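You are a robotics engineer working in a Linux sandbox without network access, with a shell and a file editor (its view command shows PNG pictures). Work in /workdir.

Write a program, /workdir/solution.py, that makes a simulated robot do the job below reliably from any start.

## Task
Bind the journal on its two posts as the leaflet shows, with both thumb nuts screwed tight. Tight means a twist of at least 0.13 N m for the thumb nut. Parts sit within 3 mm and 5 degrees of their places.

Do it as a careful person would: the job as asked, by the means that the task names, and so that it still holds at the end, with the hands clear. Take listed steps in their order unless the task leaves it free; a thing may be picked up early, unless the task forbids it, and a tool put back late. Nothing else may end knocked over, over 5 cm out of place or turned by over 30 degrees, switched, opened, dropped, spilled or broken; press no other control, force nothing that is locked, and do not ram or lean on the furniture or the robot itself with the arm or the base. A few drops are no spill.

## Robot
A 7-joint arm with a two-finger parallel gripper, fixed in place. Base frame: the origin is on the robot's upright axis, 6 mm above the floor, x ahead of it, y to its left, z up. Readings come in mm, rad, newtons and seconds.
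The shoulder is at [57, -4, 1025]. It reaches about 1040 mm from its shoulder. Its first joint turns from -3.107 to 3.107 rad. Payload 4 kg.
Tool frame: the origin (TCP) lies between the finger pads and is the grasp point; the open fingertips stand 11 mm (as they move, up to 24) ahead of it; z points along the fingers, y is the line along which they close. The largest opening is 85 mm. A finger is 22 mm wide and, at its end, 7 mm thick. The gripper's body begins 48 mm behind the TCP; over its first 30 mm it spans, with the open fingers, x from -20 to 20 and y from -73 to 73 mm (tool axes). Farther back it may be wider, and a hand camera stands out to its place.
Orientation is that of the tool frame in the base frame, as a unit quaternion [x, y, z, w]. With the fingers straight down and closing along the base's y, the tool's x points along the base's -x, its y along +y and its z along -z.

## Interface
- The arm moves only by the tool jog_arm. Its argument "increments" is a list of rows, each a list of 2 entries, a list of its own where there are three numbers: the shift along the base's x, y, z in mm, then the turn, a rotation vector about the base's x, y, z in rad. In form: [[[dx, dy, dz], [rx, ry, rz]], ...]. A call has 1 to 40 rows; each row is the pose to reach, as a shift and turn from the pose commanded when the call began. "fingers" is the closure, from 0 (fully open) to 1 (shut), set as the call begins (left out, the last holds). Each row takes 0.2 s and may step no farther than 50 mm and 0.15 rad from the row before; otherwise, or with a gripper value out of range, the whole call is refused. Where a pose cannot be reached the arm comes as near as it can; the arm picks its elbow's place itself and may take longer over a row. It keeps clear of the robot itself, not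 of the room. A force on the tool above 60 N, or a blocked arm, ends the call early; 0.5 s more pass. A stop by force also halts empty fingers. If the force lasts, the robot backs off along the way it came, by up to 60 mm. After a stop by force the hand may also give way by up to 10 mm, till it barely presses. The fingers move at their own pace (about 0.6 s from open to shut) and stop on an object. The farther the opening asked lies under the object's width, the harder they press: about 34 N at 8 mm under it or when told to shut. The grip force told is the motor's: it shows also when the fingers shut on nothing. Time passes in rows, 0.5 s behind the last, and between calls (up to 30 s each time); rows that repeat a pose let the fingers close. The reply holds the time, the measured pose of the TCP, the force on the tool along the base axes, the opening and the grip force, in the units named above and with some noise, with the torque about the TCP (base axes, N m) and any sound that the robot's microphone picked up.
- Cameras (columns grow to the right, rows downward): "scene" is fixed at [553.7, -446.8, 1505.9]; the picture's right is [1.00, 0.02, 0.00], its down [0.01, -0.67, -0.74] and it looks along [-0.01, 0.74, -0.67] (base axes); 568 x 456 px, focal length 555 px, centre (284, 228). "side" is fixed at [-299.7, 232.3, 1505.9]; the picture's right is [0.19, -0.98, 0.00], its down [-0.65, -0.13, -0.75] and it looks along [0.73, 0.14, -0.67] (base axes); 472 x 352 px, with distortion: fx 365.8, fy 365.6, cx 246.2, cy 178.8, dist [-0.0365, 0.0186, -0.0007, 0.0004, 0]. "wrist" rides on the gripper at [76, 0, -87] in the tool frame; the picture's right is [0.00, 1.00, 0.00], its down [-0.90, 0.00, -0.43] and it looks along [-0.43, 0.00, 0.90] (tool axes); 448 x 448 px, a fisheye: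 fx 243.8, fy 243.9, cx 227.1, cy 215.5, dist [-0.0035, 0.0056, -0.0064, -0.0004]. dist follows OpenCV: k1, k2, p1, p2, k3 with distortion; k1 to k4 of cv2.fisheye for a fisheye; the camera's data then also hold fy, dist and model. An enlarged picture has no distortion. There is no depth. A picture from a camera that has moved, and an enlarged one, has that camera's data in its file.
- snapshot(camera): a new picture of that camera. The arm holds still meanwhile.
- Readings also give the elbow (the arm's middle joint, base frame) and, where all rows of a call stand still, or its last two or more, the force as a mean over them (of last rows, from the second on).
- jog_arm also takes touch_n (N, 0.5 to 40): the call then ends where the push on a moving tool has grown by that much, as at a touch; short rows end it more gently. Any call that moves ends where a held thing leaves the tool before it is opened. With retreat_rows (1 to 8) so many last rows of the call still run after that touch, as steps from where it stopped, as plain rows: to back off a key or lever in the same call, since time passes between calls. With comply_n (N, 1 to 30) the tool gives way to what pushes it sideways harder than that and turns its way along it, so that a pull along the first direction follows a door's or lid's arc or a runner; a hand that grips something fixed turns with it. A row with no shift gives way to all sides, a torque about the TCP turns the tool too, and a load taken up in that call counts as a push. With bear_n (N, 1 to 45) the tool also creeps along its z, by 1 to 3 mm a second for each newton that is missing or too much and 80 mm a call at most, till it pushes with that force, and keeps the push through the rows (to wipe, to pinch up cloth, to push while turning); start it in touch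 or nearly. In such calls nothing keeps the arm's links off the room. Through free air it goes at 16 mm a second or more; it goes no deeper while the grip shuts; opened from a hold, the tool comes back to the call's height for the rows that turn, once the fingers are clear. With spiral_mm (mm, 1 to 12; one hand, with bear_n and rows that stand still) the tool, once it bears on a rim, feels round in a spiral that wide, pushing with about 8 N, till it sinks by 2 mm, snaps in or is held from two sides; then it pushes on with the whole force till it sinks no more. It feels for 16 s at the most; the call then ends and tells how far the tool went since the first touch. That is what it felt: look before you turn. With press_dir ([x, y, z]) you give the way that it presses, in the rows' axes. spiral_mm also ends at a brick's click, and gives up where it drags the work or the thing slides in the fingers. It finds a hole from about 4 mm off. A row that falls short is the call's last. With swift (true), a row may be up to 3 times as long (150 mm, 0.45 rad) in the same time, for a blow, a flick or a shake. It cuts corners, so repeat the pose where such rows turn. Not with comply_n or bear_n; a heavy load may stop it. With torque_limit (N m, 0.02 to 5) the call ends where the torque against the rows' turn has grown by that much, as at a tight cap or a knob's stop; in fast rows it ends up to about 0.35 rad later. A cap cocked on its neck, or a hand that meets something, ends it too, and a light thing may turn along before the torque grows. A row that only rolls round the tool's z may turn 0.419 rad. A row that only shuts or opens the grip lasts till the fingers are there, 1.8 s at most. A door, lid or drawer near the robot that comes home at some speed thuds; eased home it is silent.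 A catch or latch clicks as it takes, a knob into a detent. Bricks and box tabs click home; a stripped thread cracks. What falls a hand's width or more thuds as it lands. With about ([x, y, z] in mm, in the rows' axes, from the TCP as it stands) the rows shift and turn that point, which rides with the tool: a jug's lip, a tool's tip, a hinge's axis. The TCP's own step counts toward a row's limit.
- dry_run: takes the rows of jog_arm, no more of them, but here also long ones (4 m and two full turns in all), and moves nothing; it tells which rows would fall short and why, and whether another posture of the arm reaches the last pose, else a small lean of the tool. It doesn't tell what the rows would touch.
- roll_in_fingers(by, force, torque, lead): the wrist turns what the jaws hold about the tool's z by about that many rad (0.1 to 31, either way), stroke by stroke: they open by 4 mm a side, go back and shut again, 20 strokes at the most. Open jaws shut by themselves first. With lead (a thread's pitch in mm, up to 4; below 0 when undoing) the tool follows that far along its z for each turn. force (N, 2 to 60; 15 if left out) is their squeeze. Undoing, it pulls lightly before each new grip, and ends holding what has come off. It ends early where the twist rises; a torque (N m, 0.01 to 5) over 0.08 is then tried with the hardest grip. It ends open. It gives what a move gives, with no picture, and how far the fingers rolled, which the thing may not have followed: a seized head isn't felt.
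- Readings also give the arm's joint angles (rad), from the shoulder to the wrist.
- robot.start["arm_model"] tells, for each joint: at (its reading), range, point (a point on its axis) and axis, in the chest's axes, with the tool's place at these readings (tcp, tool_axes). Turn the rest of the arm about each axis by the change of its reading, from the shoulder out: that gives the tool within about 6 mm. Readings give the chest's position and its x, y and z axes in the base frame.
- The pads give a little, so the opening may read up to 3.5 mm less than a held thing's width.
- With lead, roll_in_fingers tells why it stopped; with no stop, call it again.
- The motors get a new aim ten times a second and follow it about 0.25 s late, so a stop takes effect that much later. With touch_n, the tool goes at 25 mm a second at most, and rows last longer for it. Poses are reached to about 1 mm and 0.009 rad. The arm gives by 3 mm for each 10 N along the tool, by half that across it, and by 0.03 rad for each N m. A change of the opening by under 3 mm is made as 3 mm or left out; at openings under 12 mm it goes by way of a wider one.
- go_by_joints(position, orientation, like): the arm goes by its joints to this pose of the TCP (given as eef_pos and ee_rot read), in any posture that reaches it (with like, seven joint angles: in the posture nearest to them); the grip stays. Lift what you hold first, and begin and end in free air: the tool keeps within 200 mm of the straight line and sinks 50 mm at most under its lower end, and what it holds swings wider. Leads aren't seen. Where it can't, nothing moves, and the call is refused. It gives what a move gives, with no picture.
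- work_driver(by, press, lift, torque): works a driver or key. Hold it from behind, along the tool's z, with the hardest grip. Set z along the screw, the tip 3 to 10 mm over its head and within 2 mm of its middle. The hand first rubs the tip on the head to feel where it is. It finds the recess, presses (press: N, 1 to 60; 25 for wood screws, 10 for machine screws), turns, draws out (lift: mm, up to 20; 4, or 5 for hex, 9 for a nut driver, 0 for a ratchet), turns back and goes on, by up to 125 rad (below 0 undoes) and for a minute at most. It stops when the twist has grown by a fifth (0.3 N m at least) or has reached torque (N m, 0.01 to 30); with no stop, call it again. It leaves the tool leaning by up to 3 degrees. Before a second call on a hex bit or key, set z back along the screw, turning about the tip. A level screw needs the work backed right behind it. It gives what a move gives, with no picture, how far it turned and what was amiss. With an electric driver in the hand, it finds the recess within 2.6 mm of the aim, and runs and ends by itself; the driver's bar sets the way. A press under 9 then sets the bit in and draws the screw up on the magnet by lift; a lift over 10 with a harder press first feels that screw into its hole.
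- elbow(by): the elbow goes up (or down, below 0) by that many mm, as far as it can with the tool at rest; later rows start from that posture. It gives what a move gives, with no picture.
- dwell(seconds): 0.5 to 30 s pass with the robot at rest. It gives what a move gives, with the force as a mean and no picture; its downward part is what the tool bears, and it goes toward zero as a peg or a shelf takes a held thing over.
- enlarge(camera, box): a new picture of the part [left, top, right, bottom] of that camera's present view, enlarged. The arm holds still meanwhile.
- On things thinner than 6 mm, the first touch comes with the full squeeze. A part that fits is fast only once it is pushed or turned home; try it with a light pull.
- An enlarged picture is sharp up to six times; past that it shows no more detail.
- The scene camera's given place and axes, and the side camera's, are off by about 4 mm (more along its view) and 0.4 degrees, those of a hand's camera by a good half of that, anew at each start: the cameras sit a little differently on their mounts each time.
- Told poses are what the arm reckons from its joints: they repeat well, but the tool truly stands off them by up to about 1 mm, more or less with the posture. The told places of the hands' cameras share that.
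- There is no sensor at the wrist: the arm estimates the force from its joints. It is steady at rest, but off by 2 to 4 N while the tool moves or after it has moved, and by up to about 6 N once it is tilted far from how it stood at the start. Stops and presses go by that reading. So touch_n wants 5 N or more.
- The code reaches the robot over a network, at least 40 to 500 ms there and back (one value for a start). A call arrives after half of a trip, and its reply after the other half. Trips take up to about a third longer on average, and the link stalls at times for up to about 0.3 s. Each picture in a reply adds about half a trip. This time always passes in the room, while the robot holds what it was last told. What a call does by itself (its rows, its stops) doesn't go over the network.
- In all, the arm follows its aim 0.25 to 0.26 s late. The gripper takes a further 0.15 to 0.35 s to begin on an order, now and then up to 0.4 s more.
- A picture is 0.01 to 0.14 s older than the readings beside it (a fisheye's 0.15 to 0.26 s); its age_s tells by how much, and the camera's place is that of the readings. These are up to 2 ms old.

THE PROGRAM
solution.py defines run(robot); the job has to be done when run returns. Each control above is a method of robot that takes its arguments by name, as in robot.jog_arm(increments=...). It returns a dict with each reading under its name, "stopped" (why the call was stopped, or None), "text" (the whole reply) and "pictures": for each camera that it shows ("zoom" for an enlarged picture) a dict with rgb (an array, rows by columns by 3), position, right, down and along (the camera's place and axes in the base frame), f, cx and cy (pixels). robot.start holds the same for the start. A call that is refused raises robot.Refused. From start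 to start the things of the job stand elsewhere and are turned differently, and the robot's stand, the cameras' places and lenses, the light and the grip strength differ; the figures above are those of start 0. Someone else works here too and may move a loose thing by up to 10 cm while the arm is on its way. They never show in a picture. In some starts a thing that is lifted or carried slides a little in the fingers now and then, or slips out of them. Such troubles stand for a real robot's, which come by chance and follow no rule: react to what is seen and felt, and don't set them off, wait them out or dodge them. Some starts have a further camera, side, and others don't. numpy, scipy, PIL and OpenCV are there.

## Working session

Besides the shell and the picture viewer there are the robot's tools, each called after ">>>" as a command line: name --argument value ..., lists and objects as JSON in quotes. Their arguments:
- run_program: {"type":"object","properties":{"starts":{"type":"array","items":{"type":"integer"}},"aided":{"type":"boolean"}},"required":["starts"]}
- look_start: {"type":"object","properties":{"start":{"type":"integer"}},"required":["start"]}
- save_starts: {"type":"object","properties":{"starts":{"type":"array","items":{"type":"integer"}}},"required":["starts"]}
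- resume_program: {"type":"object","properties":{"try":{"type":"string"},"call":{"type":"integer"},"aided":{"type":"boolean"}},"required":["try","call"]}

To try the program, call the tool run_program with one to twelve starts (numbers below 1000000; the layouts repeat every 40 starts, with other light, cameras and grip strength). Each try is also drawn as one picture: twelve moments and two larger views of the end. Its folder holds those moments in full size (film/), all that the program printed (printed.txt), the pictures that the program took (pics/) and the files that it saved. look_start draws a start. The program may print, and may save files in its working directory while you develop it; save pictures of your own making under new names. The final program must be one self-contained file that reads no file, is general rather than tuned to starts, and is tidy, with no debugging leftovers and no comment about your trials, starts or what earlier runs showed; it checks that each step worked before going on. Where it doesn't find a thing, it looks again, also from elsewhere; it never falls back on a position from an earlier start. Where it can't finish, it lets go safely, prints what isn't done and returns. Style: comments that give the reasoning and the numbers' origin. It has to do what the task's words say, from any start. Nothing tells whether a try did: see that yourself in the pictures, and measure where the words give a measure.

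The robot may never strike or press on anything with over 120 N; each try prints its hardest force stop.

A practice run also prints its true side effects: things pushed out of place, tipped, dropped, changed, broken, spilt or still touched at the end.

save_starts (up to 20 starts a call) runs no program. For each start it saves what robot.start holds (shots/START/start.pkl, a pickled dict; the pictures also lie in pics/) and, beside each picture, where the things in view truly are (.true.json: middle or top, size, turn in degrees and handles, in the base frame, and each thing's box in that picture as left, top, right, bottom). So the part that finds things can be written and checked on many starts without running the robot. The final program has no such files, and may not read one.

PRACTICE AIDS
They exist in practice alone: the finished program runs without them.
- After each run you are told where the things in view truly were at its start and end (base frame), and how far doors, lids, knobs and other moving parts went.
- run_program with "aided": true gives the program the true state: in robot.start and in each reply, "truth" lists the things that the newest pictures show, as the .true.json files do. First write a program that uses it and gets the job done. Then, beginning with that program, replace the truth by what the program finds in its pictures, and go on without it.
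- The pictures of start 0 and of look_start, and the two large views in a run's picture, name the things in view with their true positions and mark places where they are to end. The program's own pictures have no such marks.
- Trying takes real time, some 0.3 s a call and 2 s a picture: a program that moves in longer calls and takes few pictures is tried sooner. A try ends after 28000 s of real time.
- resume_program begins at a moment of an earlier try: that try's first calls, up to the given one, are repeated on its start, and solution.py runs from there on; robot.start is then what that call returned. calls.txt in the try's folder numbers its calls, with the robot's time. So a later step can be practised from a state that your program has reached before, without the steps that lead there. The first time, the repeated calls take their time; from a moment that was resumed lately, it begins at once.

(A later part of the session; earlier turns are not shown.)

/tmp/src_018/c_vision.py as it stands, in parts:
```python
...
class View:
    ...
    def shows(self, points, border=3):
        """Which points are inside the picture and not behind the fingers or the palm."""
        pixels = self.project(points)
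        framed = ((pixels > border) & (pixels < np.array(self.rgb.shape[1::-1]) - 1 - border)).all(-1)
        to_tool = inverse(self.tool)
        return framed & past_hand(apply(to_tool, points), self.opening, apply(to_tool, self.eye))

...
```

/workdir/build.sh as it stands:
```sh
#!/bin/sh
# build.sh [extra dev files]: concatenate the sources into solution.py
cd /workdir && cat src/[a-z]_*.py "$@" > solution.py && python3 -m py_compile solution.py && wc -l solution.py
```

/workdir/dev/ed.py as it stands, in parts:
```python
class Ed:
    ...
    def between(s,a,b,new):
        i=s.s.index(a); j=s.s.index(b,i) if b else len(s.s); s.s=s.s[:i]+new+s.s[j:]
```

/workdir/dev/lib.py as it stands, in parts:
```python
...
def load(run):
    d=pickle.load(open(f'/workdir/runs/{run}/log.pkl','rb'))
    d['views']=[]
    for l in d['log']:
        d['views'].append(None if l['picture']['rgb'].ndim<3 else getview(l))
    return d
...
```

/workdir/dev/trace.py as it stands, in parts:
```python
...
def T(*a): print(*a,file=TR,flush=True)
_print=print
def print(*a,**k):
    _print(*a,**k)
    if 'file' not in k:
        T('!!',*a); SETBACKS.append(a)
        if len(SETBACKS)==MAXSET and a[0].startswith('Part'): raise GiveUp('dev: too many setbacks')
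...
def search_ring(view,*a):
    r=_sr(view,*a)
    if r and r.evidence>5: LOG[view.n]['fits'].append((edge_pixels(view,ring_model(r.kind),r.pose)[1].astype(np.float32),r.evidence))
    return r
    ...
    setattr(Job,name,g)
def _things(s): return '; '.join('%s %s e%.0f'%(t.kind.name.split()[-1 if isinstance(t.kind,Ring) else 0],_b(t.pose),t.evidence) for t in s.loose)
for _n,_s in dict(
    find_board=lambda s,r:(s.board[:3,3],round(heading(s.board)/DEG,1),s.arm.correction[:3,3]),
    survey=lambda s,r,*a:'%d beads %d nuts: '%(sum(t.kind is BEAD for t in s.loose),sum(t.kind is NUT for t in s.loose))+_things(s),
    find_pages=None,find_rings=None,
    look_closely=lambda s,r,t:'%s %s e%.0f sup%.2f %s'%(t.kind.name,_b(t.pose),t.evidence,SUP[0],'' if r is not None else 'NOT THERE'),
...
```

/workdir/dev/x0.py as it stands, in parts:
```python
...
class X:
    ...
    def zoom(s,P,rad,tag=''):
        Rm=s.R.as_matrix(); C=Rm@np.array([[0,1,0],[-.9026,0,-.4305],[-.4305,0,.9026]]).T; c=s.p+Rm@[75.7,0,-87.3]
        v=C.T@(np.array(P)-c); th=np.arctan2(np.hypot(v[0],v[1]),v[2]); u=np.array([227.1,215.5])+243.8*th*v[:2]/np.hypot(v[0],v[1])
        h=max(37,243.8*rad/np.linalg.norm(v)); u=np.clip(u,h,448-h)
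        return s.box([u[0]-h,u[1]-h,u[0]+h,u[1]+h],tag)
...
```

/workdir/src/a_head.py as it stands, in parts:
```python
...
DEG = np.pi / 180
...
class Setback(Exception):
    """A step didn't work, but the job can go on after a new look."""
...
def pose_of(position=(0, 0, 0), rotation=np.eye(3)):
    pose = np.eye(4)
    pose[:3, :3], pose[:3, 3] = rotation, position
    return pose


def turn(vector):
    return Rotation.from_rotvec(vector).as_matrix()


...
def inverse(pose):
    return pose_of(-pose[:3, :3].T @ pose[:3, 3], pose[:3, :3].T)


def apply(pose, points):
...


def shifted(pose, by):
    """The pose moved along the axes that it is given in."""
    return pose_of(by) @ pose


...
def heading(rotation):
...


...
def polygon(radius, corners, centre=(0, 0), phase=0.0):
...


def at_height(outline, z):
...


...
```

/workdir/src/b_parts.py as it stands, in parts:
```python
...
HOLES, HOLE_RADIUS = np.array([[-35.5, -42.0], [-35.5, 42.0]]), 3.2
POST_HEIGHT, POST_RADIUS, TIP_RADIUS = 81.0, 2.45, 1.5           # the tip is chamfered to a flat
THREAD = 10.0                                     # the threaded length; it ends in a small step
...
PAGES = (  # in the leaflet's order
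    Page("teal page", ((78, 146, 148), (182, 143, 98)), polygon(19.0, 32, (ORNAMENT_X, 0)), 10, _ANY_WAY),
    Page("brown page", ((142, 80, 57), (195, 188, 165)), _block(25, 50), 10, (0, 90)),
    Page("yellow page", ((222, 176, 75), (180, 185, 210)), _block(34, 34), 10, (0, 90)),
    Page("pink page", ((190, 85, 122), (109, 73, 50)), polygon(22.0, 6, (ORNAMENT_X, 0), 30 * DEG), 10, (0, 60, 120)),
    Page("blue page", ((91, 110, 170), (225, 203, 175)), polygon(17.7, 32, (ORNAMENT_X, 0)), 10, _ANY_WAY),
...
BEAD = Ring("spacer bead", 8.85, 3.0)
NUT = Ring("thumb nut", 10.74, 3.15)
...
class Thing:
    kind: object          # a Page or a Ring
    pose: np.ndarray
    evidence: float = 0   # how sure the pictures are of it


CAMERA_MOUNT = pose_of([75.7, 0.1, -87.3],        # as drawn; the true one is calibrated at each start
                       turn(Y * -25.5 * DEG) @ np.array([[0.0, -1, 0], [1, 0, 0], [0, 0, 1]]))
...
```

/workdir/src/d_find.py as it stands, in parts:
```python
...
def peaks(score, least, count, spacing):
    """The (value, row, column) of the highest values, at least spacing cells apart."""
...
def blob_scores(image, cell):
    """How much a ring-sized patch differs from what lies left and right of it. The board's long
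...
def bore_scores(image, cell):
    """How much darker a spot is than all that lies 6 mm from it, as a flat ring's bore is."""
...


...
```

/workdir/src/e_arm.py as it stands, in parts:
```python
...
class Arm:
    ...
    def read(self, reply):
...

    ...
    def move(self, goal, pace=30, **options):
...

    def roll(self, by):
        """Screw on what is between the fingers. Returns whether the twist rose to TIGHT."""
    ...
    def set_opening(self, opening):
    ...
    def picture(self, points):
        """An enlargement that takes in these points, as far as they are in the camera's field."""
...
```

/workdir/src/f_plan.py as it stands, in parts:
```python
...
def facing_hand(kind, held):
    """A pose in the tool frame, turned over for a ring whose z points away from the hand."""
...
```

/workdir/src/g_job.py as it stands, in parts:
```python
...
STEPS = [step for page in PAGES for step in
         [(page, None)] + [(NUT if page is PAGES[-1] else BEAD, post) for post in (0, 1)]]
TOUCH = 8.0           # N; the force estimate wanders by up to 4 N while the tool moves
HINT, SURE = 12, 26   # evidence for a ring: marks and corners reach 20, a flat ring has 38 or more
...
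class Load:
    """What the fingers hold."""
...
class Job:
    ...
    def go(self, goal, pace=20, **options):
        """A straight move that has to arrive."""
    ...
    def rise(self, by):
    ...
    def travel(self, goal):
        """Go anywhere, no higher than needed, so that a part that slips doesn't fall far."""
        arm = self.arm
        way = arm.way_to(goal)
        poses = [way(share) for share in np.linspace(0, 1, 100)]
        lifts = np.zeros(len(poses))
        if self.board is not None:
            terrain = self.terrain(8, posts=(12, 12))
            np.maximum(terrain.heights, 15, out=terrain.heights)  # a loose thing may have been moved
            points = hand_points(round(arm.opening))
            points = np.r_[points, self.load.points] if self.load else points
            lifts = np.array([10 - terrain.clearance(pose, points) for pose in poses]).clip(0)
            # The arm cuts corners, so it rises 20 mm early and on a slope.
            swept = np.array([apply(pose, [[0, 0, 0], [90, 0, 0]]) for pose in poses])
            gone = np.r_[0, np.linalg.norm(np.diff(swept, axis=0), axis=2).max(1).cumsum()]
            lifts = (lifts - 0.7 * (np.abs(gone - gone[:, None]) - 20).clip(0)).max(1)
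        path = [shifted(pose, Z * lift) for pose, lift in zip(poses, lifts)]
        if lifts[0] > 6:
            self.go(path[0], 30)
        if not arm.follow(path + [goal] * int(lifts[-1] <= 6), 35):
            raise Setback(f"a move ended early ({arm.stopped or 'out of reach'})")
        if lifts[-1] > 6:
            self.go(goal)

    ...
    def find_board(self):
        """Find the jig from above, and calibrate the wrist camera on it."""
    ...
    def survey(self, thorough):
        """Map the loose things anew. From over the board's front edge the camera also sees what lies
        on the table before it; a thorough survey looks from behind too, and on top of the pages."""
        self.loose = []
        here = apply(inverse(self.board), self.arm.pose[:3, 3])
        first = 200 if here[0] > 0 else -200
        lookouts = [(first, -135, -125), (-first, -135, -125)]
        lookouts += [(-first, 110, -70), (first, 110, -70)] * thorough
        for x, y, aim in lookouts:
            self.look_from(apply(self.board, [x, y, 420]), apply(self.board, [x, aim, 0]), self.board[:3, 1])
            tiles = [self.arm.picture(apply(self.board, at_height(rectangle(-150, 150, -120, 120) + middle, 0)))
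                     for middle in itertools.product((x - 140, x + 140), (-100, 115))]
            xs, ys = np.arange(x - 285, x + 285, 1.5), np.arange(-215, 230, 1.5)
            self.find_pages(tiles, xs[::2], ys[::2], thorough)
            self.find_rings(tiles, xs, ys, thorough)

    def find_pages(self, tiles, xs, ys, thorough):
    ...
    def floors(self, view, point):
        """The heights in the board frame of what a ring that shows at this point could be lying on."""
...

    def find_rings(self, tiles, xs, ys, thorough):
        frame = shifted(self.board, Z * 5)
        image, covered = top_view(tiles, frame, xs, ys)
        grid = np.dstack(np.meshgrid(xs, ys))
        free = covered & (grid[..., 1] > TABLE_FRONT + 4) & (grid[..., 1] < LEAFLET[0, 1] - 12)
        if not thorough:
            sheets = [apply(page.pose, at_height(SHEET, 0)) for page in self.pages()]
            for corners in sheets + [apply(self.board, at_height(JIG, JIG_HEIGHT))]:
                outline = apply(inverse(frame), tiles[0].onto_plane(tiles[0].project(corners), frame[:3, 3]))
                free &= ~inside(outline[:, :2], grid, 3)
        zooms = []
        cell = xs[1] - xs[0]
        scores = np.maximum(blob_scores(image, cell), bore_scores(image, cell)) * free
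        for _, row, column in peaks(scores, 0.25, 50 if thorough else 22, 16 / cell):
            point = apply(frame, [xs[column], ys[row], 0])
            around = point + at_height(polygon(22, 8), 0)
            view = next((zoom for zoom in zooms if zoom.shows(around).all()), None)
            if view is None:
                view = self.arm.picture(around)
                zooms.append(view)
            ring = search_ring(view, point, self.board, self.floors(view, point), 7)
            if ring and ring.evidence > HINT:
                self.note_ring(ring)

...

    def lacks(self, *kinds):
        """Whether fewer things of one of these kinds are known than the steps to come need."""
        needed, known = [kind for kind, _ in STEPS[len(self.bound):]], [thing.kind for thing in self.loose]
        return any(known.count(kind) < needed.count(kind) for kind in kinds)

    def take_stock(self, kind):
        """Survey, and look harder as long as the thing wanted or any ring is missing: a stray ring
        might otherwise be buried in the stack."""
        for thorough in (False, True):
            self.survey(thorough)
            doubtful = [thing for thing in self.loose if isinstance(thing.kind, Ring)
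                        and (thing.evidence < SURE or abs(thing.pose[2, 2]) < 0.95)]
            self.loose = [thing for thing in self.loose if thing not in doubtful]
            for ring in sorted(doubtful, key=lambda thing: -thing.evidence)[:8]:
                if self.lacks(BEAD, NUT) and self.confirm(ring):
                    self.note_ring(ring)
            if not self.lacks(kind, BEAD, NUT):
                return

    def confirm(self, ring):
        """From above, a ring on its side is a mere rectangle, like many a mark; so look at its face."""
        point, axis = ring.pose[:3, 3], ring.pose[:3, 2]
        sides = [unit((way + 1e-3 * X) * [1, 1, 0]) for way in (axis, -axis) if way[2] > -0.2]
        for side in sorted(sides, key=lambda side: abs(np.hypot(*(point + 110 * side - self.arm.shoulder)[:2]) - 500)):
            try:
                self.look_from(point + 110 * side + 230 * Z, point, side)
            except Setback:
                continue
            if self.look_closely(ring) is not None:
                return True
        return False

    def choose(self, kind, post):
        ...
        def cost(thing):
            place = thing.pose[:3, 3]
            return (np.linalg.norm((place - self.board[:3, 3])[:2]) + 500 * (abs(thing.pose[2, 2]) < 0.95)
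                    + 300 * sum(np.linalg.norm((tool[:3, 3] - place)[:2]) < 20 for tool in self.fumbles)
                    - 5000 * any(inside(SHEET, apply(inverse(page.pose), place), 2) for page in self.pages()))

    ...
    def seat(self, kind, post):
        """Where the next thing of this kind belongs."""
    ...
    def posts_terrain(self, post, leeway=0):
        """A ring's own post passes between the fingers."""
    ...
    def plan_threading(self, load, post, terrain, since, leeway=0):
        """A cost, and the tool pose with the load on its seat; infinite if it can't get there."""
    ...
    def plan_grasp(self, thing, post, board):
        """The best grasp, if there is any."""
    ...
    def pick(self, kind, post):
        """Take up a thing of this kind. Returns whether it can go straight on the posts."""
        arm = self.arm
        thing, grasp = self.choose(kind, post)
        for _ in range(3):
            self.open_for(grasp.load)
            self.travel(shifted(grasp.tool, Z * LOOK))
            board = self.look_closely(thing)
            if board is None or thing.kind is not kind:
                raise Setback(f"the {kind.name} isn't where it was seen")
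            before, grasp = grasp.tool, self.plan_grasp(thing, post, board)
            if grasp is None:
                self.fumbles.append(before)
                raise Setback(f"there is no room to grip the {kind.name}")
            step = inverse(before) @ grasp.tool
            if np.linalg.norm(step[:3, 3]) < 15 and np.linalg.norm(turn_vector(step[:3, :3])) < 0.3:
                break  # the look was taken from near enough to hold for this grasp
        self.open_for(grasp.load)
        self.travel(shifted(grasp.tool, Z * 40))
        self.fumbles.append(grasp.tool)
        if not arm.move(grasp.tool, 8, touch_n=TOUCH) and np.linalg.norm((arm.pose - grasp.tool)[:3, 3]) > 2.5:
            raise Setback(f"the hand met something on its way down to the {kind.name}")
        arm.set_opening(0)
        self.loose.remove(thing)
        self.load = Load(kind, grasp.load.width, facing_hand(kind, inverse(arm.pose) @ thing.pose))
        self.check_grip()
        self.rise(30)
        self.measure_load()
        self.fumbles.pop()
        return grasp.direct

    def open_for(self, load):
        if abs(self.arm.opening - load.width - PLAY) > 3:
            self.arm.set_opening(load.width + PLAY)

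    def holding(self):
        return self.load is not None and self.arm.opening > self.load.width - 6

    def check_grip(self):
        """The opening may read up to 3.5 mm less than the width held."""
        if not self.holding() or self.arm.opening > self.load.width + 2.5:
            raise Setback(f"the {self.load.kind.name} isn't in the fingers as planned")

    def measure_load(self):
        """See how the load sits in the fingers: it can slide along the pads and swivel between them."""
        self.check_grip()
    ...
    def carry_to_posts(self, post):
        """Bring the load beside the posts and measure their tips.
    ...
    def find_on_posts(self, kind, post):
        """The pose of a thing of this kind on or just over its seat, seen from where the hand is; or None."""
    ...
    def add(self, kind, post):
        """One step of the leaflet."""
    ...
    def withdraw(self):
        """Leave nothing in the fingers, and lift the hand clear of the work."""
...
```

View /tmp/a.png

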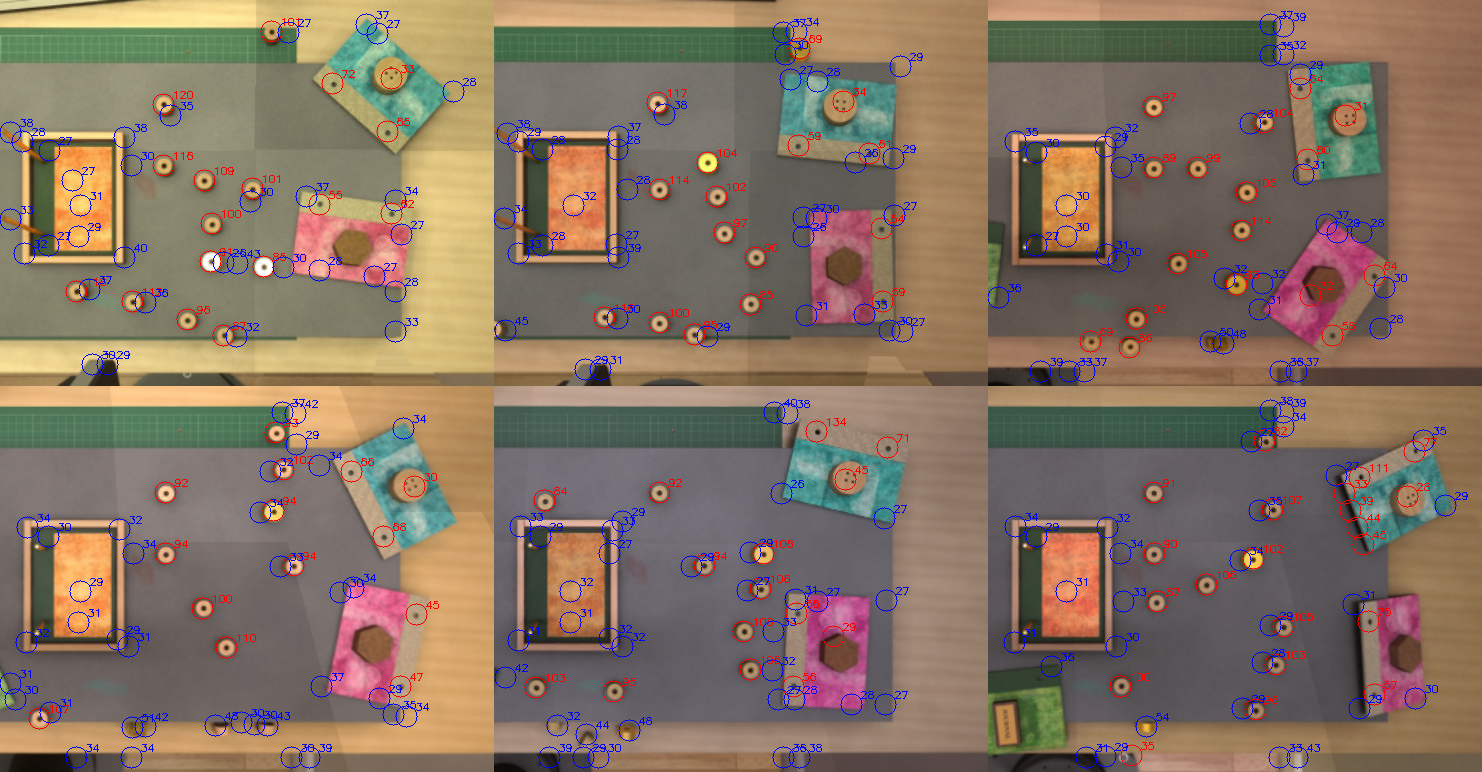

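```bash
cd /workdir && python3 - <<'E'
from dev.ed import Ed
with Ed('src/b_parts.py') as e:
    e.rep('''    evidence: float = 0   # how sure the pictures are of it
''','''    evidence: float = 0   # for a ring, see ring_evidence
''')
with Ed('src/g_job.py') as e:
    e.rep('''        on the table before it; a thorough survey looks from behind too, and on top of the pages."""
        self.loose = []
''','''        on the table before it; a thorough survey looks from behind too, and on top of the pages."""
        self.loose, hints = [], []
''')
    e.rep('''            self.find_rings(tiles, xs, ys, thorough)
''','''            hints += self.find_rings(tiles, xs, ys, thorough)
        looked_at = []
        for ring in sorted(hints, key=lambda thing: -thing.evidence):
            if self.lacks(BEAD, NUT) and len(looked_at) < 8 and self.is_new(ring, looked_at):
                looked_at.append(ring)
                if self.confirm(ring) and self.is_new(ring):
                    self.loose.append(ring)
''')
    e.rep('''    def find_rings(self, tiles, xs, ys, thorough):
''','''    def find_rings(self, tiles, xs, ys, thorough):
        """Map the rings that clearly lie flat, and return the hints of others."""
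''')
    e.between('''        zooms = []
''','''    def lacks''','''        zooms, hints = [], []
        cell = xs[1] - xs[0]
        scores = np.maximum(blob_scores(image, cell), bore_scores(image, cell)) * free
        for _, row, column in peaks(scores, 0.25, 60 if thorough else 28, 17 / cell):
            if not self.lacks(BEAD, NUT):
                break
            point = apply(frame, [xs[column], ys[row], 0])
            around = point + at_height(polygon(22, 8), 0)
            view = next((zoom for zoom in zooms if zoom.shows(around).all()), None)
            if view is None:
                view = self.arm.picture(around)
                zooms.append(view)
            ring = search_ring(view, point, self.board, self.floors(view, point), 7)
            if ring and ring.evidence > HINT and self.is_new(ring):
                clear = ring.evidence > SURE and abs(ring.pose[2, 2]) > 0.95 and not self.fumbled(ring)
                (self.loose if clear else hints).append(ring)
        return hints

    def is_new(self, ring, others=()):
        """Whether a ring is neither on the map, nor one of the others, nor in its place on a post."""
        local = apply(inverse(self.board), ring.pose[:3, 3])
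        caught = ring.kind is BEAD and STEPS[len(self.bound)][0] is BEAD and local[2] > POST_HEIGHT - THREAD
        if np.linalg.norm(local[:2] - HOLES, axis=1).min() < 9 and not caught:
            return False
        return all(np.linalg.norm((thing.pose - ring.pose)[:2, 3]) > 13
                   for thing in [*self.loose, *others] if isinstance(thing.kind, Ring))

    def fumbled(self, thing):
        return sum(np.linalg.norm((tool - thing.pose)[:2, 3]) < 20 for tool in self.fumbles)

''')
    e.between('''    def take_stock''','''    def confirm''','''    def take_stock(self, kind):
        """Survey, and look harder if the thing wanted or any ring is missing: a stray ring might
        otherwise be buried in the stack."""
        self.survey(thorough=False)
        if self.lacks(kind, BEAD, NUT):
            self.survey(thorough=True)

''')
    e.rep("+ 300 * sum(np.linalg.norm((tool[:3, 3] - place)[:2]) < 20 for tool in self.fumbles)","+ 300 * self.fumbled(thing)")
    e.rep('''            if board is None or thing.kind is not kind:
                raise Setback(f"the {kind.name} isn't where it was seen")
            before, grasp = grasp.tool, self.plan_grasp(thing, post, board)
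            if grasp is None:
                self.fumbles.append(before)
''','''            if board is None or thing.kind is not kind:
                raise Setback(f"the {kind.name} isn't where it was seen")
            before, grasp = grasp.tool, self.plan_grasp(thing, post, board)
            if grasp is None:
''')
    e.rep('''        arm = self.arm
        thing, grasp = self.choose(kind, post)
        for _ in range(3):''','''        thing, grasp = self.choose(kind, post)
        try:
            grasp = self.approach(thing, grasp, post)
            self.grip(thing, grasp)
        except Setback:
            self.fumbles.append(grasp.tool)
            raise
        return grasp.direct

    def approach(self, thing, grasp, post):
        """Look at a thing from just over its grasp, and return the grasp for where it really is."""
        kind = thing.kind
        for _ in range(3):''')
    e.between('''        self.open_for(grasp.load)
        self.travel(shifted(grasp.tool, Z * 40))''','''    def open_for''','''        return grasp

    def grip(self, thing, grasp):
        arm = self.arm
        self.open_for(grasp.load)
        self.travel(shifted(grasp.tool, Z * 40))
        if not arm.move(grasp.tool, 8, touch_n=TOUCH) and np.linalg.norm((arm.pose - grasp.tool)[:3, 3]) > 2.5:
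            raise Setback(f"the hand met something on its way down to the {thing.kind.name}")
        arm.set_opening(0)
        self.loose.remove(thing)
        self.load = Load(thing.kind, grasp.load.width, facing_hand(thing.kind, inverse(arm.pose) @ thing.pose))
        self.check_grip()
        self.rise(30)
        self.measure_load()

''')
with Ed('dev/trace.py') as e:
    e.rep("survey=lambda s,r,*a:'%d beads %d nuts: '%(","survey=lambda s,r,thorough:'%s %d beads %d nuts: '%(thorough,")
    e.rep("find_rings=None","find_rings=lambda s,r,*a:'hints '+_things(s,r)")
    e.rep("def _things(s):","def _things(s,l=None):")
    e.rep("for t in s.loose)\nfor _n","for t in (s.loose if l is None else l))\nfor _n")
E
cat > dev/e7.py <<'E'


# ---- experiment: the awkward things only
MAXTIME=900; MAXSET=5
_choose=Job.choose
def _awk(s,t):
    p=inverse(s.board)@t.pose
    return (1-abs(p[2,2]))*1000+ (p[2,3]<-5)*30 + (p[1,3]<0)*5+abs(np.hypot(*(t.pose[:3,3]-s.arm.shoulder)[:2])-520)/30
def choose(s,kind,post):
    for t in sorted((t for t in s.loose if t.kind is kind),key=lambda t:-_awk(s,t)-1e4*(t.evidence==50)):
        g=s.plan_grasp(t,post,s.board)
        if g: return t,g
    return _choose(s,kind,post)
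Job.choose=choose
_seat=Job.seat
Job.seat=lambda s,k,p: pose_of(s.tips[p]-5*Z,s.board[:3,:3]) if k is NUT else _seat(s,k,p)
_tight=Job.tighten
def tighten(s,post):
    if not FULL[0]:
        s.find_on_posts(NUT,post); return s.rise(40)
    _tight(s,post)
    arm=s.arm
    s.go(shifted(arm.aim,-40*Z),8); arm.roll(6)
    arm.set_opening(0); base=arm.aim.copy()
    for a in (0,1,2,3,4,2,0,-1,-2,-3,-4,-6,-8,-12,-16,-24,-32):
        r=arm.robot.jog_arm(increments=[[[0,0,0],[0,0,-0.018*(a-PREV[0])]]]*4); PREV[0]=a
        T('twist',a,r['moment'],r['joint angles'][6],r['gripper_force'])
    arm.read(r); arm.aim=arm.pose.copy(); arm.set_opening(33); s.rise(40)
Job.tighten=tighten
FULL=[False]; PREV=[0]
def _run(robot):
    job=Job(robot)
    try:
        job.find_board(); job.take_stock(PAGES[0])
        pages=sorted(job.pages(),key=lambda t:-_awk(job,t))
        nuts=[t for t in job.loose if t.kind is NUT and abs(t.pose[2,2])<0.95]
        FULL[0]=any(abs(t.pose[2,2])<0.1 for t in nuts)
        todo=[(NUT,0)]*bool(nuts)
        todo=[(pages[0].kind,None),(BEAD,0),(BEAD,1)]+todo
        rest=list(STEPS)
        for st in todo: rest.remove(st)
        STEPS[:]=todo+rest
        for kind,post in todo: job.add(kind,post)
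    except GiveUp as r: _print('gave up',r)
    job.withdraw()
E
./build.sh dev/trace.py dev/e7.py && cat > dev/p2.py <<'E'
from dev.p1 import *
j=job(5,'018_start5')
j.check_grip=lambda:None; j.find_tips=lambda p:True
j.travel=lambda p: print('   lookout',(inverse(j.board)@p)[:3,3],'eye',(inverse(j.board)@p@CAMERA_MOUNT)[:3,3])
for k,post in STEPS:
    for yaw in (0,90,180) if post is None else (0,):
        th=Thing(k,j.board@pose_of([200,0,3 if post is None else 5],turn(Z*yaw*DEG))); j.loose=[th]
        t=time.time(); g=j.plan_grasp(th,post,j.board); j.load=g.load; j.arm.aim=g.tool
        print(k.name,post,yaw,g.direct,g.load.held[:3,3],round(heading(g.load.held)/DEG),'%.1f'%j.plan_threading(g.load,post,j.posts_terrain(post),g.tool)[0],'%.1fs'%(time.time()-t),end=''); j.carry_to_posts(post)
    j.bound.append(Thing(k,j.seat(k,post)))
E
python3 -m dev.p2
```

```text
1870 solution.py
teal page None 0 True [11.11  2.98 24.42] -165 0.5 0.2s   lookout [ 38.71  16.11 119.42] eye [-34.43  -3.39 206.72]
teal page None 90 True [  0.   -11.5   24.42] 90 10.9 0.5s   lookout [-99.36 -36.21 119.42] eye [-99.26  39.49 206.72]
teal page None 180 True [11.11  2.98 24.42] -165 4.2 0.4s   lookout [ 38.71  16.11 119.42] eye [-34.43  -3.39 206.72]
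spacer bead 0 0 True [ 0.   -0.   20.88] -150 1.2 0.2s   lookout [  2.82  17.43 117.88] eye [-35.11 -48.08 205.18]
spacer bead 1 0 True [ 0.   -0.   20.88] -150 1.2 0.2s   lookout [  2.82 101.43 117.88] eye [-35.11  35.92 205.18]
brown page None 0 True [11.5   0.   22.68] 180 0.5 0.1s   lookout [ 39.71   2.   117.68] eye [-35.99   2.1  204.98]
brown page None 90 True [  0.   -11.5   25.57] 90 10.9 0.2s   lookout [ 49.27 -32.77 120.57] eye [ 49.37  42.93 207.87]
brown page None 180 True [11.5  -0.   22.68] 180 4.2 0.2s   lookout [ 39.71   2.   117.68] eye [-35.99   2.1  204.98]
spacer bead 0 0 True [ 0.   -0.   20.88] -150 0.1 0.2s   lookout [  2.82  17.43 117.88] eye [-35.11 -48.08 205.18]
spacer bead 1 0 True [ 0.   -0.   20.88] -150 0.2 0.2s   lookout [  2.82 101.43 117.88] eye [-35.11  35.92 205.18]
yellow page None 0 True [11.5   0.   24.86] 180 0.5 0.1s   lookout [ 39.71   2.   119.86] eye [-35.99   2.1  207.16]
yellow page None 90 True [  0.   -11.5   24.86] 90 10.9 0.2s   lookout [ 49.27 -32.77 119.86] eye [ 49.37  42.93 207.16]
yellow page None 180 True [11.5  -0.   24.86] 180 4.2 0.2s   lookout [ 39.71   2.   119.86] eye [-35.99   2.1  207.16]
spacer bead 0 0 True [ 0.   -0.   20.88] -150 0.1 0.2s   lookout [  2.82  17.43 117.88] eye [-35.11 -48.08 205.18]
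spacer bead 1 0 True [ 0.   -0.   20.88] -150 0.2 0.2s   lookout [  2.82 101.43 117.88] eye [-35.11  35.92 205.18]
pink page None 0 True [15.46  5.75 24.42] -150 0.5 0.2s   lookout [ 50.03  26.41 119.42] eye [-15.58 -11.35 206.72]
pink page None 90 True [  0.   -11.5   24.42] 90 10.9 0.2s   lookout [-99.36 -36.21 119.42] eye [-99.26  39.49 206.72]
pink page None 180 True [15.46  5.75 24.42] -150 4.3 0.2s   lookout [ 50.03  26.41 119.42] eye [-15.58 -11.35 206.72]
spacer bead 0 0 True [ 0.   -0.   20.88] -150 0.1 0.2s   lookout [  2.82  17.43 117.88] eye [-35.11 -48.08 205.18]
spacer bead 1 0 True [ 0.   -0.   20.88] -150 0.2 0.2s   lookout [  2.82 101.43 117.88] eye [-35.11  35.92 205.18]
blue page None 0 True [ 9.96  5.75 24.75] -150 0.5 0.2s   lookout [ 45.27  23.66 119.75] eye [-20.34 -14.1  207.05]
blue page None 90 True [ 8.13 -8.13 24.75] 135 2.9 0.2s   lookout [ 41.71 -26.21 119.75] eye [-11.74  27.38 207.05]
blue page None 180 True [-8.13 -8.13 24.75] 45 5.2 0.3s   lookout [-91.8  -42.76 119.75] eye [-38.2   10.69 207.05]
spacer bead 0 0 True [ 0.   -0.   20.88] -150 0.1 0.2s   lookout [  2.82  17.43 117.88] eye [-35.11 -48.08 205.18]
spacer bead 1 0 True [ 0.   -0.   20.88] -150 0.2 0.2s   lookout [  2.82 101.43 117.88] eye [-35.11  35.92 205.18]
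front cover None 0 True [11.5   0.   25.37] 180 0.5 0.2s   lookout [ 39.71   2.   120.37] eye [-35.99   2.1  207.67]
front cover None 90 True [  0.   -11.5   22.68] 90 10.9 0.2s   lookout [-99.36 -36.21 117.68] eye [-99.26  39.49 204.98]
front cover None 180 True [11.5  -0.   25.37] 180 4.2 0.2s   lookout [ 39.71   2.   120.37] eye [-35.99   2.1  207.67]
thumb nut 0 0 True [ 0.   -0.   20.77] -150 0.1 0.2s   lookout [  2.82  17.43 117.77] eye [-35.11 -48.08 205.07]
thumb nut 1 0 True [ 0.   -0.   20.77] -150 0.2 0.2s   lookout [  2.82 101.43 117.77] eye [-35.11  35.92 205.07]
```

```bash
cd /workdir && (nohup sh -c 'for i in $(seq 1 30); do sleep 60; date; top -bn1 | head -12 | tail -6; done' > /tmp/top.log 2>&1 &) ; echo ok
```

```text
ok
```

>>> run_program --starts '[0,9,10,11,12,13]'

```text
start 0: the program ran to its end; ended at 11 s after 5 calls; force stops 0; side effects: none; picture: runs/019_start0/film.png
truly, at the start (base frame, mm): teal journal page middle [853.0, 231.0, 759.0], turned -144.0 degrees; spacer bead middle [419.0, 275.0, 757.0], turned 178.0 degrees; spacer bead middle [417.0, 185.0, 743.0], turned -164.0 degrees; brown journal page middle [157.0, 499.0, 759.0], turned -70.0 degrees; spacer bead middle [483.0, 214.0, 757.0], turned -166.0 degrees; spacer bead middle [654.0, 256.0, 757.0], turned 48.0 degrees; yellow journal page middle [443.0, 510.0, 759.0], turned -39.0 degrees; spacer bead middle [616.0, 131.0, 757.0], turned -8.0 degrees; spacer bead middle [640.0, 169.0, 757.0], turned 19.0 degrees; pink journal page middle [698.0, 87.0, 759.0], turned -44.0 degrees; spacer bead middle [565.0, 429.0, 757.0], turned -34.0 degrees; spacer bead middle [402.0, 226.0, 743.0], turned -41.0 degrees; blue journal page middle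 [345.0, 595.0, 759.0], turned -40.0 degrees; spacer bead middle [686.0, 193.0, 757.0], turned 94.0 degrees; spacer bead middle [670.0, 352.0, 757.0], turned 139.0 degrees; front cover middle [324.0, 352.0, 758.0], turned -151.0 degrees
truly, at the end (base frame, mm): teal journal page middle [853.0, 231.0, 759.0], turned -144.0 degrees; spacer bead middle [419.0, 275.0, 757.0], turned 178.0 degrees; spacer bead middle [417.0, 185.0, 743.0], turned -164.0 degrees; brown journal page middle [157.0, 499.0, 759.0], turned -70.0 degrees; spacer bead middle [483.0, 214.0, 757.0], turned -166.0 degrees; spacer bead middle [654.0, 256.0, 757.0], turned 48.0 degrees; yellow journal page middle [443.0, 510.0, 759.0], turned -39.0 degrees; spacer bead middle [616.0, 131.0, 757.0], turned -8.0 degrees; spacer bead middle [640.0, 169.0, 757.0], turned 19.0 degrees; pink journal page middle [698.0, 87.0, 759.0], turned -44.0 degrees; spacer bead middle [565.0, 429.0, 757.0], turned -34.0 degrees; spacer bead middle [402.0, 226.0, 743.0], turned -41.0 degrees; blue journal page middle [345.0, 595.0, 759.0], turned -40.0 degrees; spacer bead middle [686.0, 193.0, 757.0], turned 94.0 degrees; spacer bead middle [670.0, 352.0, 757.0], turned 139.0 degrees; front cover middle [324.0, 352.0, 758.0], turned -151.0 degrees
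(12, 12))
  File "solution.py", line 1038, in terrain
    return Terrain(self.board, self.tips, self.loose + self.bound, margin, posts)
  File "solution.py", line 876, in __init__
    for tip, post_margin in zip(apply(self.to_board, tips), post_margins):
                                ~~~~~^^^^^^^^^^^^^^^^^^^^^
  File "solution.py", line 57, in apply
    return np.asarray(points) @ pose[:3, :3].T + pose[:3, 3]
           ~~~~~~~~~~~~~~~~~~~^~~~~~~~~~~~~~~~
ValueError: matmul: Input operand 0 does not have enough dimensions (has 0, gufunc core with signature (n?,k),(k,m?)->(n?,m?) requires 1)

start 9: the program ran to its end; ended at 10 s after 5 calls; force stops 0; side effects: none; picture: runs/019_start9/film.png
truly, at the start (base frame, mm): teal journal page middle [746.0, -388.0, 758.0], turned -14.0 degrees; spacer bead middle [559.0, -130.0, 758.0], turned -42.0 degrees; spacer bead middle [495.0, -32.0, 758.0], turned 103.0 degrees; brown journal page middle [468.0, 314.0, 759.0], turned -98.0 degrees; spacer bead middle [400.0, 38.0, 740.0], turned 149.0 degrees; spacer bead middle [649.0, -256.0, 758.0], turned 110.0 degrees; yellow journal page middle [663.0, 164.0, 759.0], turned -85.0 degrees; spacer bead middle [427.0, -52.0, 740.0], turned -11.0 degrees; spacer bead middle [462.0, -83.0, 758.0], turned -164.0 degrees; pink journal page middle [513.0, -334.0, 759.0], turned -54.0 degrees; spacer bead middle [648.0, -98.0, 758.0], turned -160.0 degrees; spacer bead middle [631.0, -219.0, 758.0], turned 168.0 degrees; blue journal page middle [656.0, 294.0, 759.0], turned -86.0 degrees; spacer bead middle [423.0, -178.0, 743.0], turned 131.0 degrees; spacer bead middle [706.0, -109.0, 758.0], turned 93.0 degrees; front cover middle [510.0,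 156.0, 759.0], turned -89.0 degrees
truly, at the end (base frame, mm): teal journal page middle [746.0, -388.0, 758.0], turned -14.0 degrees; spacer bead middle [559.0, -130.0, 758.0], turned -42.0 degrees; spacer bead middle [495.0, -32.0, 758.0], turned 103.0 degrees; brown journal page middle [468.0, 314.0, 759.0], turned -98.0 degrees; spacer bead middle [400.0, 38.0, 740.0], turned 149.0 degrees; spacer bead middle [649.0, -256.0, 758.0], turned 110.0 degrees; yellow journal page middle [663.0, 164.0, 759.0], turned -85.0 degrees; spacer bead middle [427.0, -52.0, 740.0], turned -11.0 degrees; spacer bead middle [462.0, -83.0, 758.0], turned -164.0 degrees; pink journal page middle [513.0, -334.0, 759.0], turned -54.0 degrees; spacer bead middle [648.0, -98.0, 758.0], turned -160.0 degrees; spacer bead middle [631.0, -219.0, 758.0], turned 168.0 degrees; blue journal page middle [656.0, 294.0, 759.0], turned -86.0 degrees; spacer bead middle [423.0, -178.0, 743.0], turned 131.0 degrees; spacer bead middle [706.0, -109.0, 758.0], turned 93.0 degrees; front cover middle [510.0, 156.0, 759.0], turned -89.0 degrees
(12, 12))
  File "solution.py", line 1038, in terrain
    return Terrain(self.board, self.tips, self.loose + self.bound, margin, posts)
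  File "solution.py", line 876, in __init__
    for tip, post_margin in zip(apply(self.to_board, tips), post_margins):
                                ~~~~~^^^^^^^^^^^^^^^^^^^^^
  File "solution.py", line 57, in apply
    return np.asarray(points) @ pose[:3, :3].T + pose[:3, 3]
           ~~~~~~~~~~~~~~~~~~~^~~~~~~~~~~~~~~~
ValueError: matmul: Input operand 0 does not have enough dimensions (has 0, gufunc core with signature (n?,k),(k,m?)->(n?,m?) requires 1)

start 10: the program ran to its end; ended at 10 s after 5 calls; force stops 0; side effects: none; picture: runs/019_start10/film.png
truly, at the start (base frame, mm): teal journal page middle [850.0, 138.0, 768.0], turned -40.0 degrees; spacer bead middle [527.0, 144.0, 766.0], turned 99.0 degrees; spacer bead middle [789.0, 196.0, 766.0], turned 61.0 degrees; brown journal page middle [237.0, 436.0, 768.0], turned -138.0 degrees; spacer bead middle [469.0, 157.0, 748.0], turned 128.0 degrees; spacer bead middle [606.0, 154.0, 766.0], turned 151.0 degrees; yellow journal page middle [501.0, 476.0, 768.0], turned -44.0 degrees; spacer bead middle [496.0, 120.0, 748.0], turned 103.0 degrees; spacer bead middle [683.0, 129.0, 766.0], turned 134.0 degrees; pink journal page middle [707.0, 8.0, 768.0], turned 99.0 degrees; spacer bead middle [663.0, 250.0, 766.0], turned 134.0 degrees; spacer bead middle [698.0, 214.0, 766.0], turned 134.0 degrees; blue journal page middle [411.0, 569.0, 768.0], turned -45.0 degrees; spacer bead middle [718.0, 155.0, 766.0], turned -131.0 degrees; spacer bead middle [714.0, 298.0, 766.0], turned 134.0 degrees; front cover middle [421.0, 351.0, 767.0], turned -142.0 degrees
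truly, at the end (base frame, mm): teal journal page middle [850.0, 138.0, 768.0], turned -40.0 degrees; spacer bead middle [527.0, 144.0, 766.0], turned 99.0 degrees; spacer bead middle [789.0, 196.0, 766.0], turned 61.0 degrees; brown journal page middle [237.0, 436.0, 768.0], turned -138.0 degrees; spacer bead middle [469.0, 157.0, 748.0], turned 128.0 degrees; spacer bead middle [606.0, 154.0, 766.0], turned 151.0 degrees; yellow journal page middle [501.0, 476.0, 768.0], turned -44.0 degrees; spacer bead middle [496.0, 120.0, 748.0], turned 103.0 degrees; spacer bead middle [683.0, 129.0, 766.0], turned 134.0 degrees; pink journal page middle [707.0, 8.0, 768.0], turned 99.0 degrees; spacer bead middle [663.0, 250.0, 766.0], turned 134.0 degrees; spacer bead middle [698.0, 214.0, 766.0], turned 134.0 degrees; blue journal page middle [411.0, 569.0, 768.0], turned -45.0 degrees; spacer bead middle [718.0, 155.0, 766.0], turned -131.0 degrees; spacer bead middle [714.0, 298.0, 766.0], turned 134.0 degrees; front cover middle [421.0, 351.0, 767.0], turned -142.0 degrees
(12, 12))
  File "solution.py", line 1038, in terrain
    return Terrain(self.board, self.tips, self.loose + self.bound, margin, posts)
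  File "solution.py", line 876, in __init__
    for tip, post_margin in zip(apply(self.to_board, tips), post_margins):
                                ~~~~~^^^^^^^^^^^^^^^^^^^^^
  File "solution.py", line 57, in apply
    return np.asarray(points) @ pose[:3, :3].T + pose[:3, 3]
           ~~~~~~~~~~~~~~~~~~~^~~~~~~~~~~~~~~~
ValueError: matmul: Input operand 0 does not have enough dimensions (has 0, gufunc core with signature (n?,k),(k,m?)->(n?,m?) requires 1)

start 11: the program ran to its end; ended at 7 s after 4 calls; force stops 0; side effects: none; picture: runs/019_start11/film.png
truly, at the start (base frame, mm): teal journal page middle [789.0, 88.0, 756.0], turned -21.0 degrees; spacer bead middle [450.0, 47.0, 740.0], turned 140.0 degrees; spacer bead middle [644.0, 119.0, 755.0], turned 140.0 degrees; brown journal page middle [136.0, 478.0, 756.0], turned 109.0 degrees; spacer bead middle [540.0, 164.0, 755.0], turned -126.0 degrees; spacer bead middle [321.0, 220.0, 755.0], turned 40.0 degrees; yellow journal page middle [405.0, 470.0, 756.0], turned -46.0 degrees; spacer bead middle [754.0, 232.0, 737.0], turned -96.0 degrees; spacer bead middle [524.0, 115.0, 755.0], turned 152.0 degrees; pink journal page middle [643.0, -17.0, 756.0], turned 120.0 degrees; spacer bead middle [557.0, 237.0, 755.0], turned 132.0 degrees; spacer bead middle [718.0, 201.0, 755.0], turned 80.0 degrees; blue journal page middle [318.0, 567.0, 756.0], turned -47.0 degrees; spacer bead middle [486.0, 9.0, 740.0], turned 129.0 degrees; spacer bead middle [609.0, 283.0, 755.0], turned 132.0 degrees; front cover middle [273.0, 322.0, 756.0], turned -114.0 degrees
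truly, at the end (base frame, mm): teal journal page middle [789.0, 88.0, 756.0], turned -21.0 degrees; spacer bead middle [450.0, 47.0, 740.0], turned 140.0 degrees; spacer bead middle [644.0, 119.0, 755.0], turned 140.0 degrees; brown journal page middle [136.0, 478.0, 756.0], turned 109.0 degrees; spacer bead middle [540.0, 164.0, 755.0], turned -126.0 degrees; spacer bead middle [321.0, 220.0, 755.0], turned 40.0 degrees; yellow journal page middle [405.0, 470.0, 756.0], turned -46.0 degrees; spacer bead middle [754.0, 232.0, 737.0], turned -96.0 degrees; spacer bead middle [524.0, 115.0, 755.0], turned 152.0 degrees; pink journal page middle [643.0, -17.0, 756.0], turned 120.0 degrees; spacer bead middle [557.0, 237.0, 755.0], turned 132.0 degrees; spacer bead middle [718.0, 201.0, 755.0], turned 80.0 degrees; blue journal page middle [318.0, 567.0, 756.0], turned -47.0 degrees; spacer bead middle [486.0, 9.0, 740.0], turned 129.0 degrees; spacer bead middle [609.0, 283.0, 755.0], turned 132.0 degrees; front cover middle [273.0, 322.0, 756.0], turned -114.0 degrees
(12, 12))
  File "solution.py", line 1038, in terrain
    return Terrain(self.board, self.tips, self.loose + self.bound, margin, posts)
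  File "solution.py", line 876, in __init__
    for tip, post_margin in zip(apply(self.to_board, tips), post_margins):
                                ~~~~~^^^^^^^^^^^^^^^^^^^^^
  File "solution.py", line 57, in apply
    return np.asarray(points) @ pose[:3, :3].T + pose[:3, 3]
           ~~~~~~~~~~~~~~~~~~~^~~~~~~~~~~~~~~~
ValueError: matmul: Input operand 0 does not have enough dimensions (has 0, gufunc core with signature (n?,k),(k,m?)->(n?,m?) requires 1)

start 12: the program ran to its end; ended at 10 s after 5 calls; force stops 0; side effects: none; picture: runs/019_start12/film.png
truly, at the start (base frame, mm): teal journal page middle [821.0, 222.0, 753.0], turned -113.0 degrees; spacer bead middle [700.0, 317.0, 754.0], turned 152.0 degrees; spacer bead middle [532.0, 341.0, 754.0], turned 130.0 degrees; brown journal page middle [145.0, 665.0, 753.0], turned 29.0 degrees; spacer bead middle [574.0, 193.0, 754.0], turned -88.0 degrees; spacer bead middle [611.0, 216.0, 754.0], turned 175.0 degrees; yellow journal page middle [411.0, 609.0, 756.0], turned -44.0 degrees; spacer bead middle [585.0, 313.0, 754.0], turned -16.0 degrees; spacer bead middle [435.0, 304.0, 754.0], turned -177.0 degrees; pink journal page middle [680.0, 97.0, 754.0], turned -42.0 degrees; spacer bead middle [570.0, 381.0, 754.0], turned 134.0 degrees; spacer bead middle [520.0, 174.0, 754.0], turned 62.0 degrees; blue journal page middle [321.0, 703.0, 756.0], turned -45.0 degrees; spacer bead middle [761.0, 374.0, 736.0], turned -141.0 degrees; spacer bead middle [620.0, 429.0, 754.0], turned 134.0 degrees; front cover middle [321.0, 378.0, 755.0], turned -130.0 degrees
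truly, at the end (base frame, mm): teal journal page middle [821.0, 222.0, 753.0], turned -113.0 degrees; spacer bead middle [700.0, 317.0, 754.0], turned 152.0 degrees; spacer bead middle [532.0, 341.0, 754.0], turned 130.0 degrees; brown journal page middle [145.0, 665.0, 753.0], turned 29.0 degrees; spacer bead middle [574.0, 193.0, 754.0], turned -88.0 degrees; spacer bead middle [611.0, 216.0, 754.0], turned 175.0 degrees; yellow journal page middle [411.0, 609.0, 756.0], turned -44.0 degrees; spacer bead middle [585.0, 313.0, 754.0], turned -16.0 degrees; spacer bead middle [435.0, 304.0, 754.0], turned -177.0 degrees; pink journal page middle [680.0, 97.0, 754.0], turned -42.0 degrees; spacer bead middle [570.0, 381.0, 754.0], turned 134.0 degrees; spacer bead middle [520.0, 174.0, 754.0], turned 62.0 degrees; blue journal page middle [321.0, 703.0, 756.0], turned -45.0 degrees; spacer bead middle [761.0, 374.0, 736.0], turned -141.0 degrees; spacer bead middle [620.0, 429.0, 754.0], turned 134.0 degrees; front cover middle [321.0, 378.0, 755.0], turned -130.0 degrees
(12, 12))
  File "solution.py", line 1038, in terrain
    return Terrain(self.board, self.tips, self.loose + self.bound, margin, posts)
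  File "solution.py", line 876, in __init__
    for tip, post_margin in zip(apply(self.to_board, tips), post_margins):
                                ~~~~~^^^^^^^^^^^^^^^^^^^^^
  File "solution.py", line 57, in apply
    return np.asarray(points) @ pose[:3, :3].T + pose[:3, 3]
           ~~~~~~~~~~~~~~~~~~~^~~~~~~~~~~~~~~~
ValueError: matmul: Input operand 0 does not have enough dimensions (has 0, gufunc core with signature (n?,k),(k,m?)->(n?,m?) requires 1)

start 13: the program ran to its end; ended at 13 s after 6 calls; force stops 0; side effects: none; picture: runs/019_start13/film.png
truly, at the start (base frame, mm): teal journal page middle [741.0, 219.0, 756.0], turned -158.0 degrees; spacer bead middle [337.0, 220.0, 757.0], turned 19.0 degrees; spacer bead middle [261.0, 256.0, 757.0], turned 71.0 degrees; brown journal page middle [23.0, 557.0, 758.0], turned -114.0 degrees; spacer bead middle [549.0, 230.0, 757.0], turned 133.0 degrees; spacer bead middle [527.0, 271.0, 757.0], turned -157.0 degrees; yellow journal page middle [280.0, 544.0, 758.0], turned -37.0 degrees; spacer bead middle [219.0, 322.0, 757.0], turned 165.0 degrees; spacer bead middle [386.0, 144.0, 742.0], turned 141.0 degrees; pink journal page middle [633.0, 85.0, 756.0], turned 71.0 degrees; spacer bead middle [466.0, 337.0, 757.0], turned 141.0 degrees; spacer bead middle [315.0, 253.0, 757.0], turned 59.0 degrees; blue journal page middle [180.0, 627.0, 758.0], turned -38.0 degrees; spacer bead middle [445.0, 222.0, 757.0], turned 50.0 degrees; spacer bead middle [510.0, 392.0, 757.0], turned 141.0 degrees; front cover middle [182.0, 425.0, 758.0], turned -41.0 degrees
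truly, at the end (base frame, mm): teal journal page middle [741.0, 219.0, 756.0], turned -158.0 degrees; spacer bead middle [337.0, 220.0, 757.0], turned 19.0 degrees; spacer bead middle [261.0, 256.0, 757.0], turned 71.0 degrees; brown journal page middle [23.0, 557.0, 758.0], turned -114.0 degrees; spacer bead middle [549.0, 230.0, 757.0], turned 133.0 degrees; spacer bead middle [527.0, 271.0, 757.0], turned -157.0 degrees; yellow journal page middle [280.0, 544.0, 758.0], turned -37.0 degrees; spacer bead middle [219.0, 322.0, 757.0], turned 165.0 degrees; spacer bead middle [386.0, 144.0, 742.0], turned 141.0 degrees; pink journal page middle [633.0, 85.0, 756.0], turned 71.0 degrees; spacer bead middle [466.0, 337.0, 757.0], turned 141.0 degrees; spacer bead middle [315.0, 253.0, 757.0], turned 59.0 degrees; blue journal page middle [180.0, 627.0, 758.0], turned -38.0 degrees; spacer bead middle [445.0, 222.0, 757.0], turned 50.0 degrees; spacer bead middle [510.0, 392.0, 757.0], turned 141.0 degrees; front cover middle [182.0, 425.0, 758.0], turned -41.0 degrees
(12, 12))
  File "solution.py", line 1038, in terrain
    return Terrain(self.board, self.tips, self.loose + self.bound, margin, posts)
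  File "solution.py", line 876, in __init__
    for tip, post_margin in zip(apply(self.to_board, tips), post_margins):
                                ~~~~~^^^^^^^^^^^^^^^^^^^^^
  File "solution.py", line 57, in apply
    return np.asarray(points) @ pose[:3, :3].T + pose[:3, 3]
           ~~~~~~~~~~~~~~~~~~~^~~~~~~~~~~~~~~~
ValueError: matmul: Input operand 0 does not have enough dimensions (has 0, gufunc core with signature (n?,k),(k,m?)->(n?,m?) requires 1)
```

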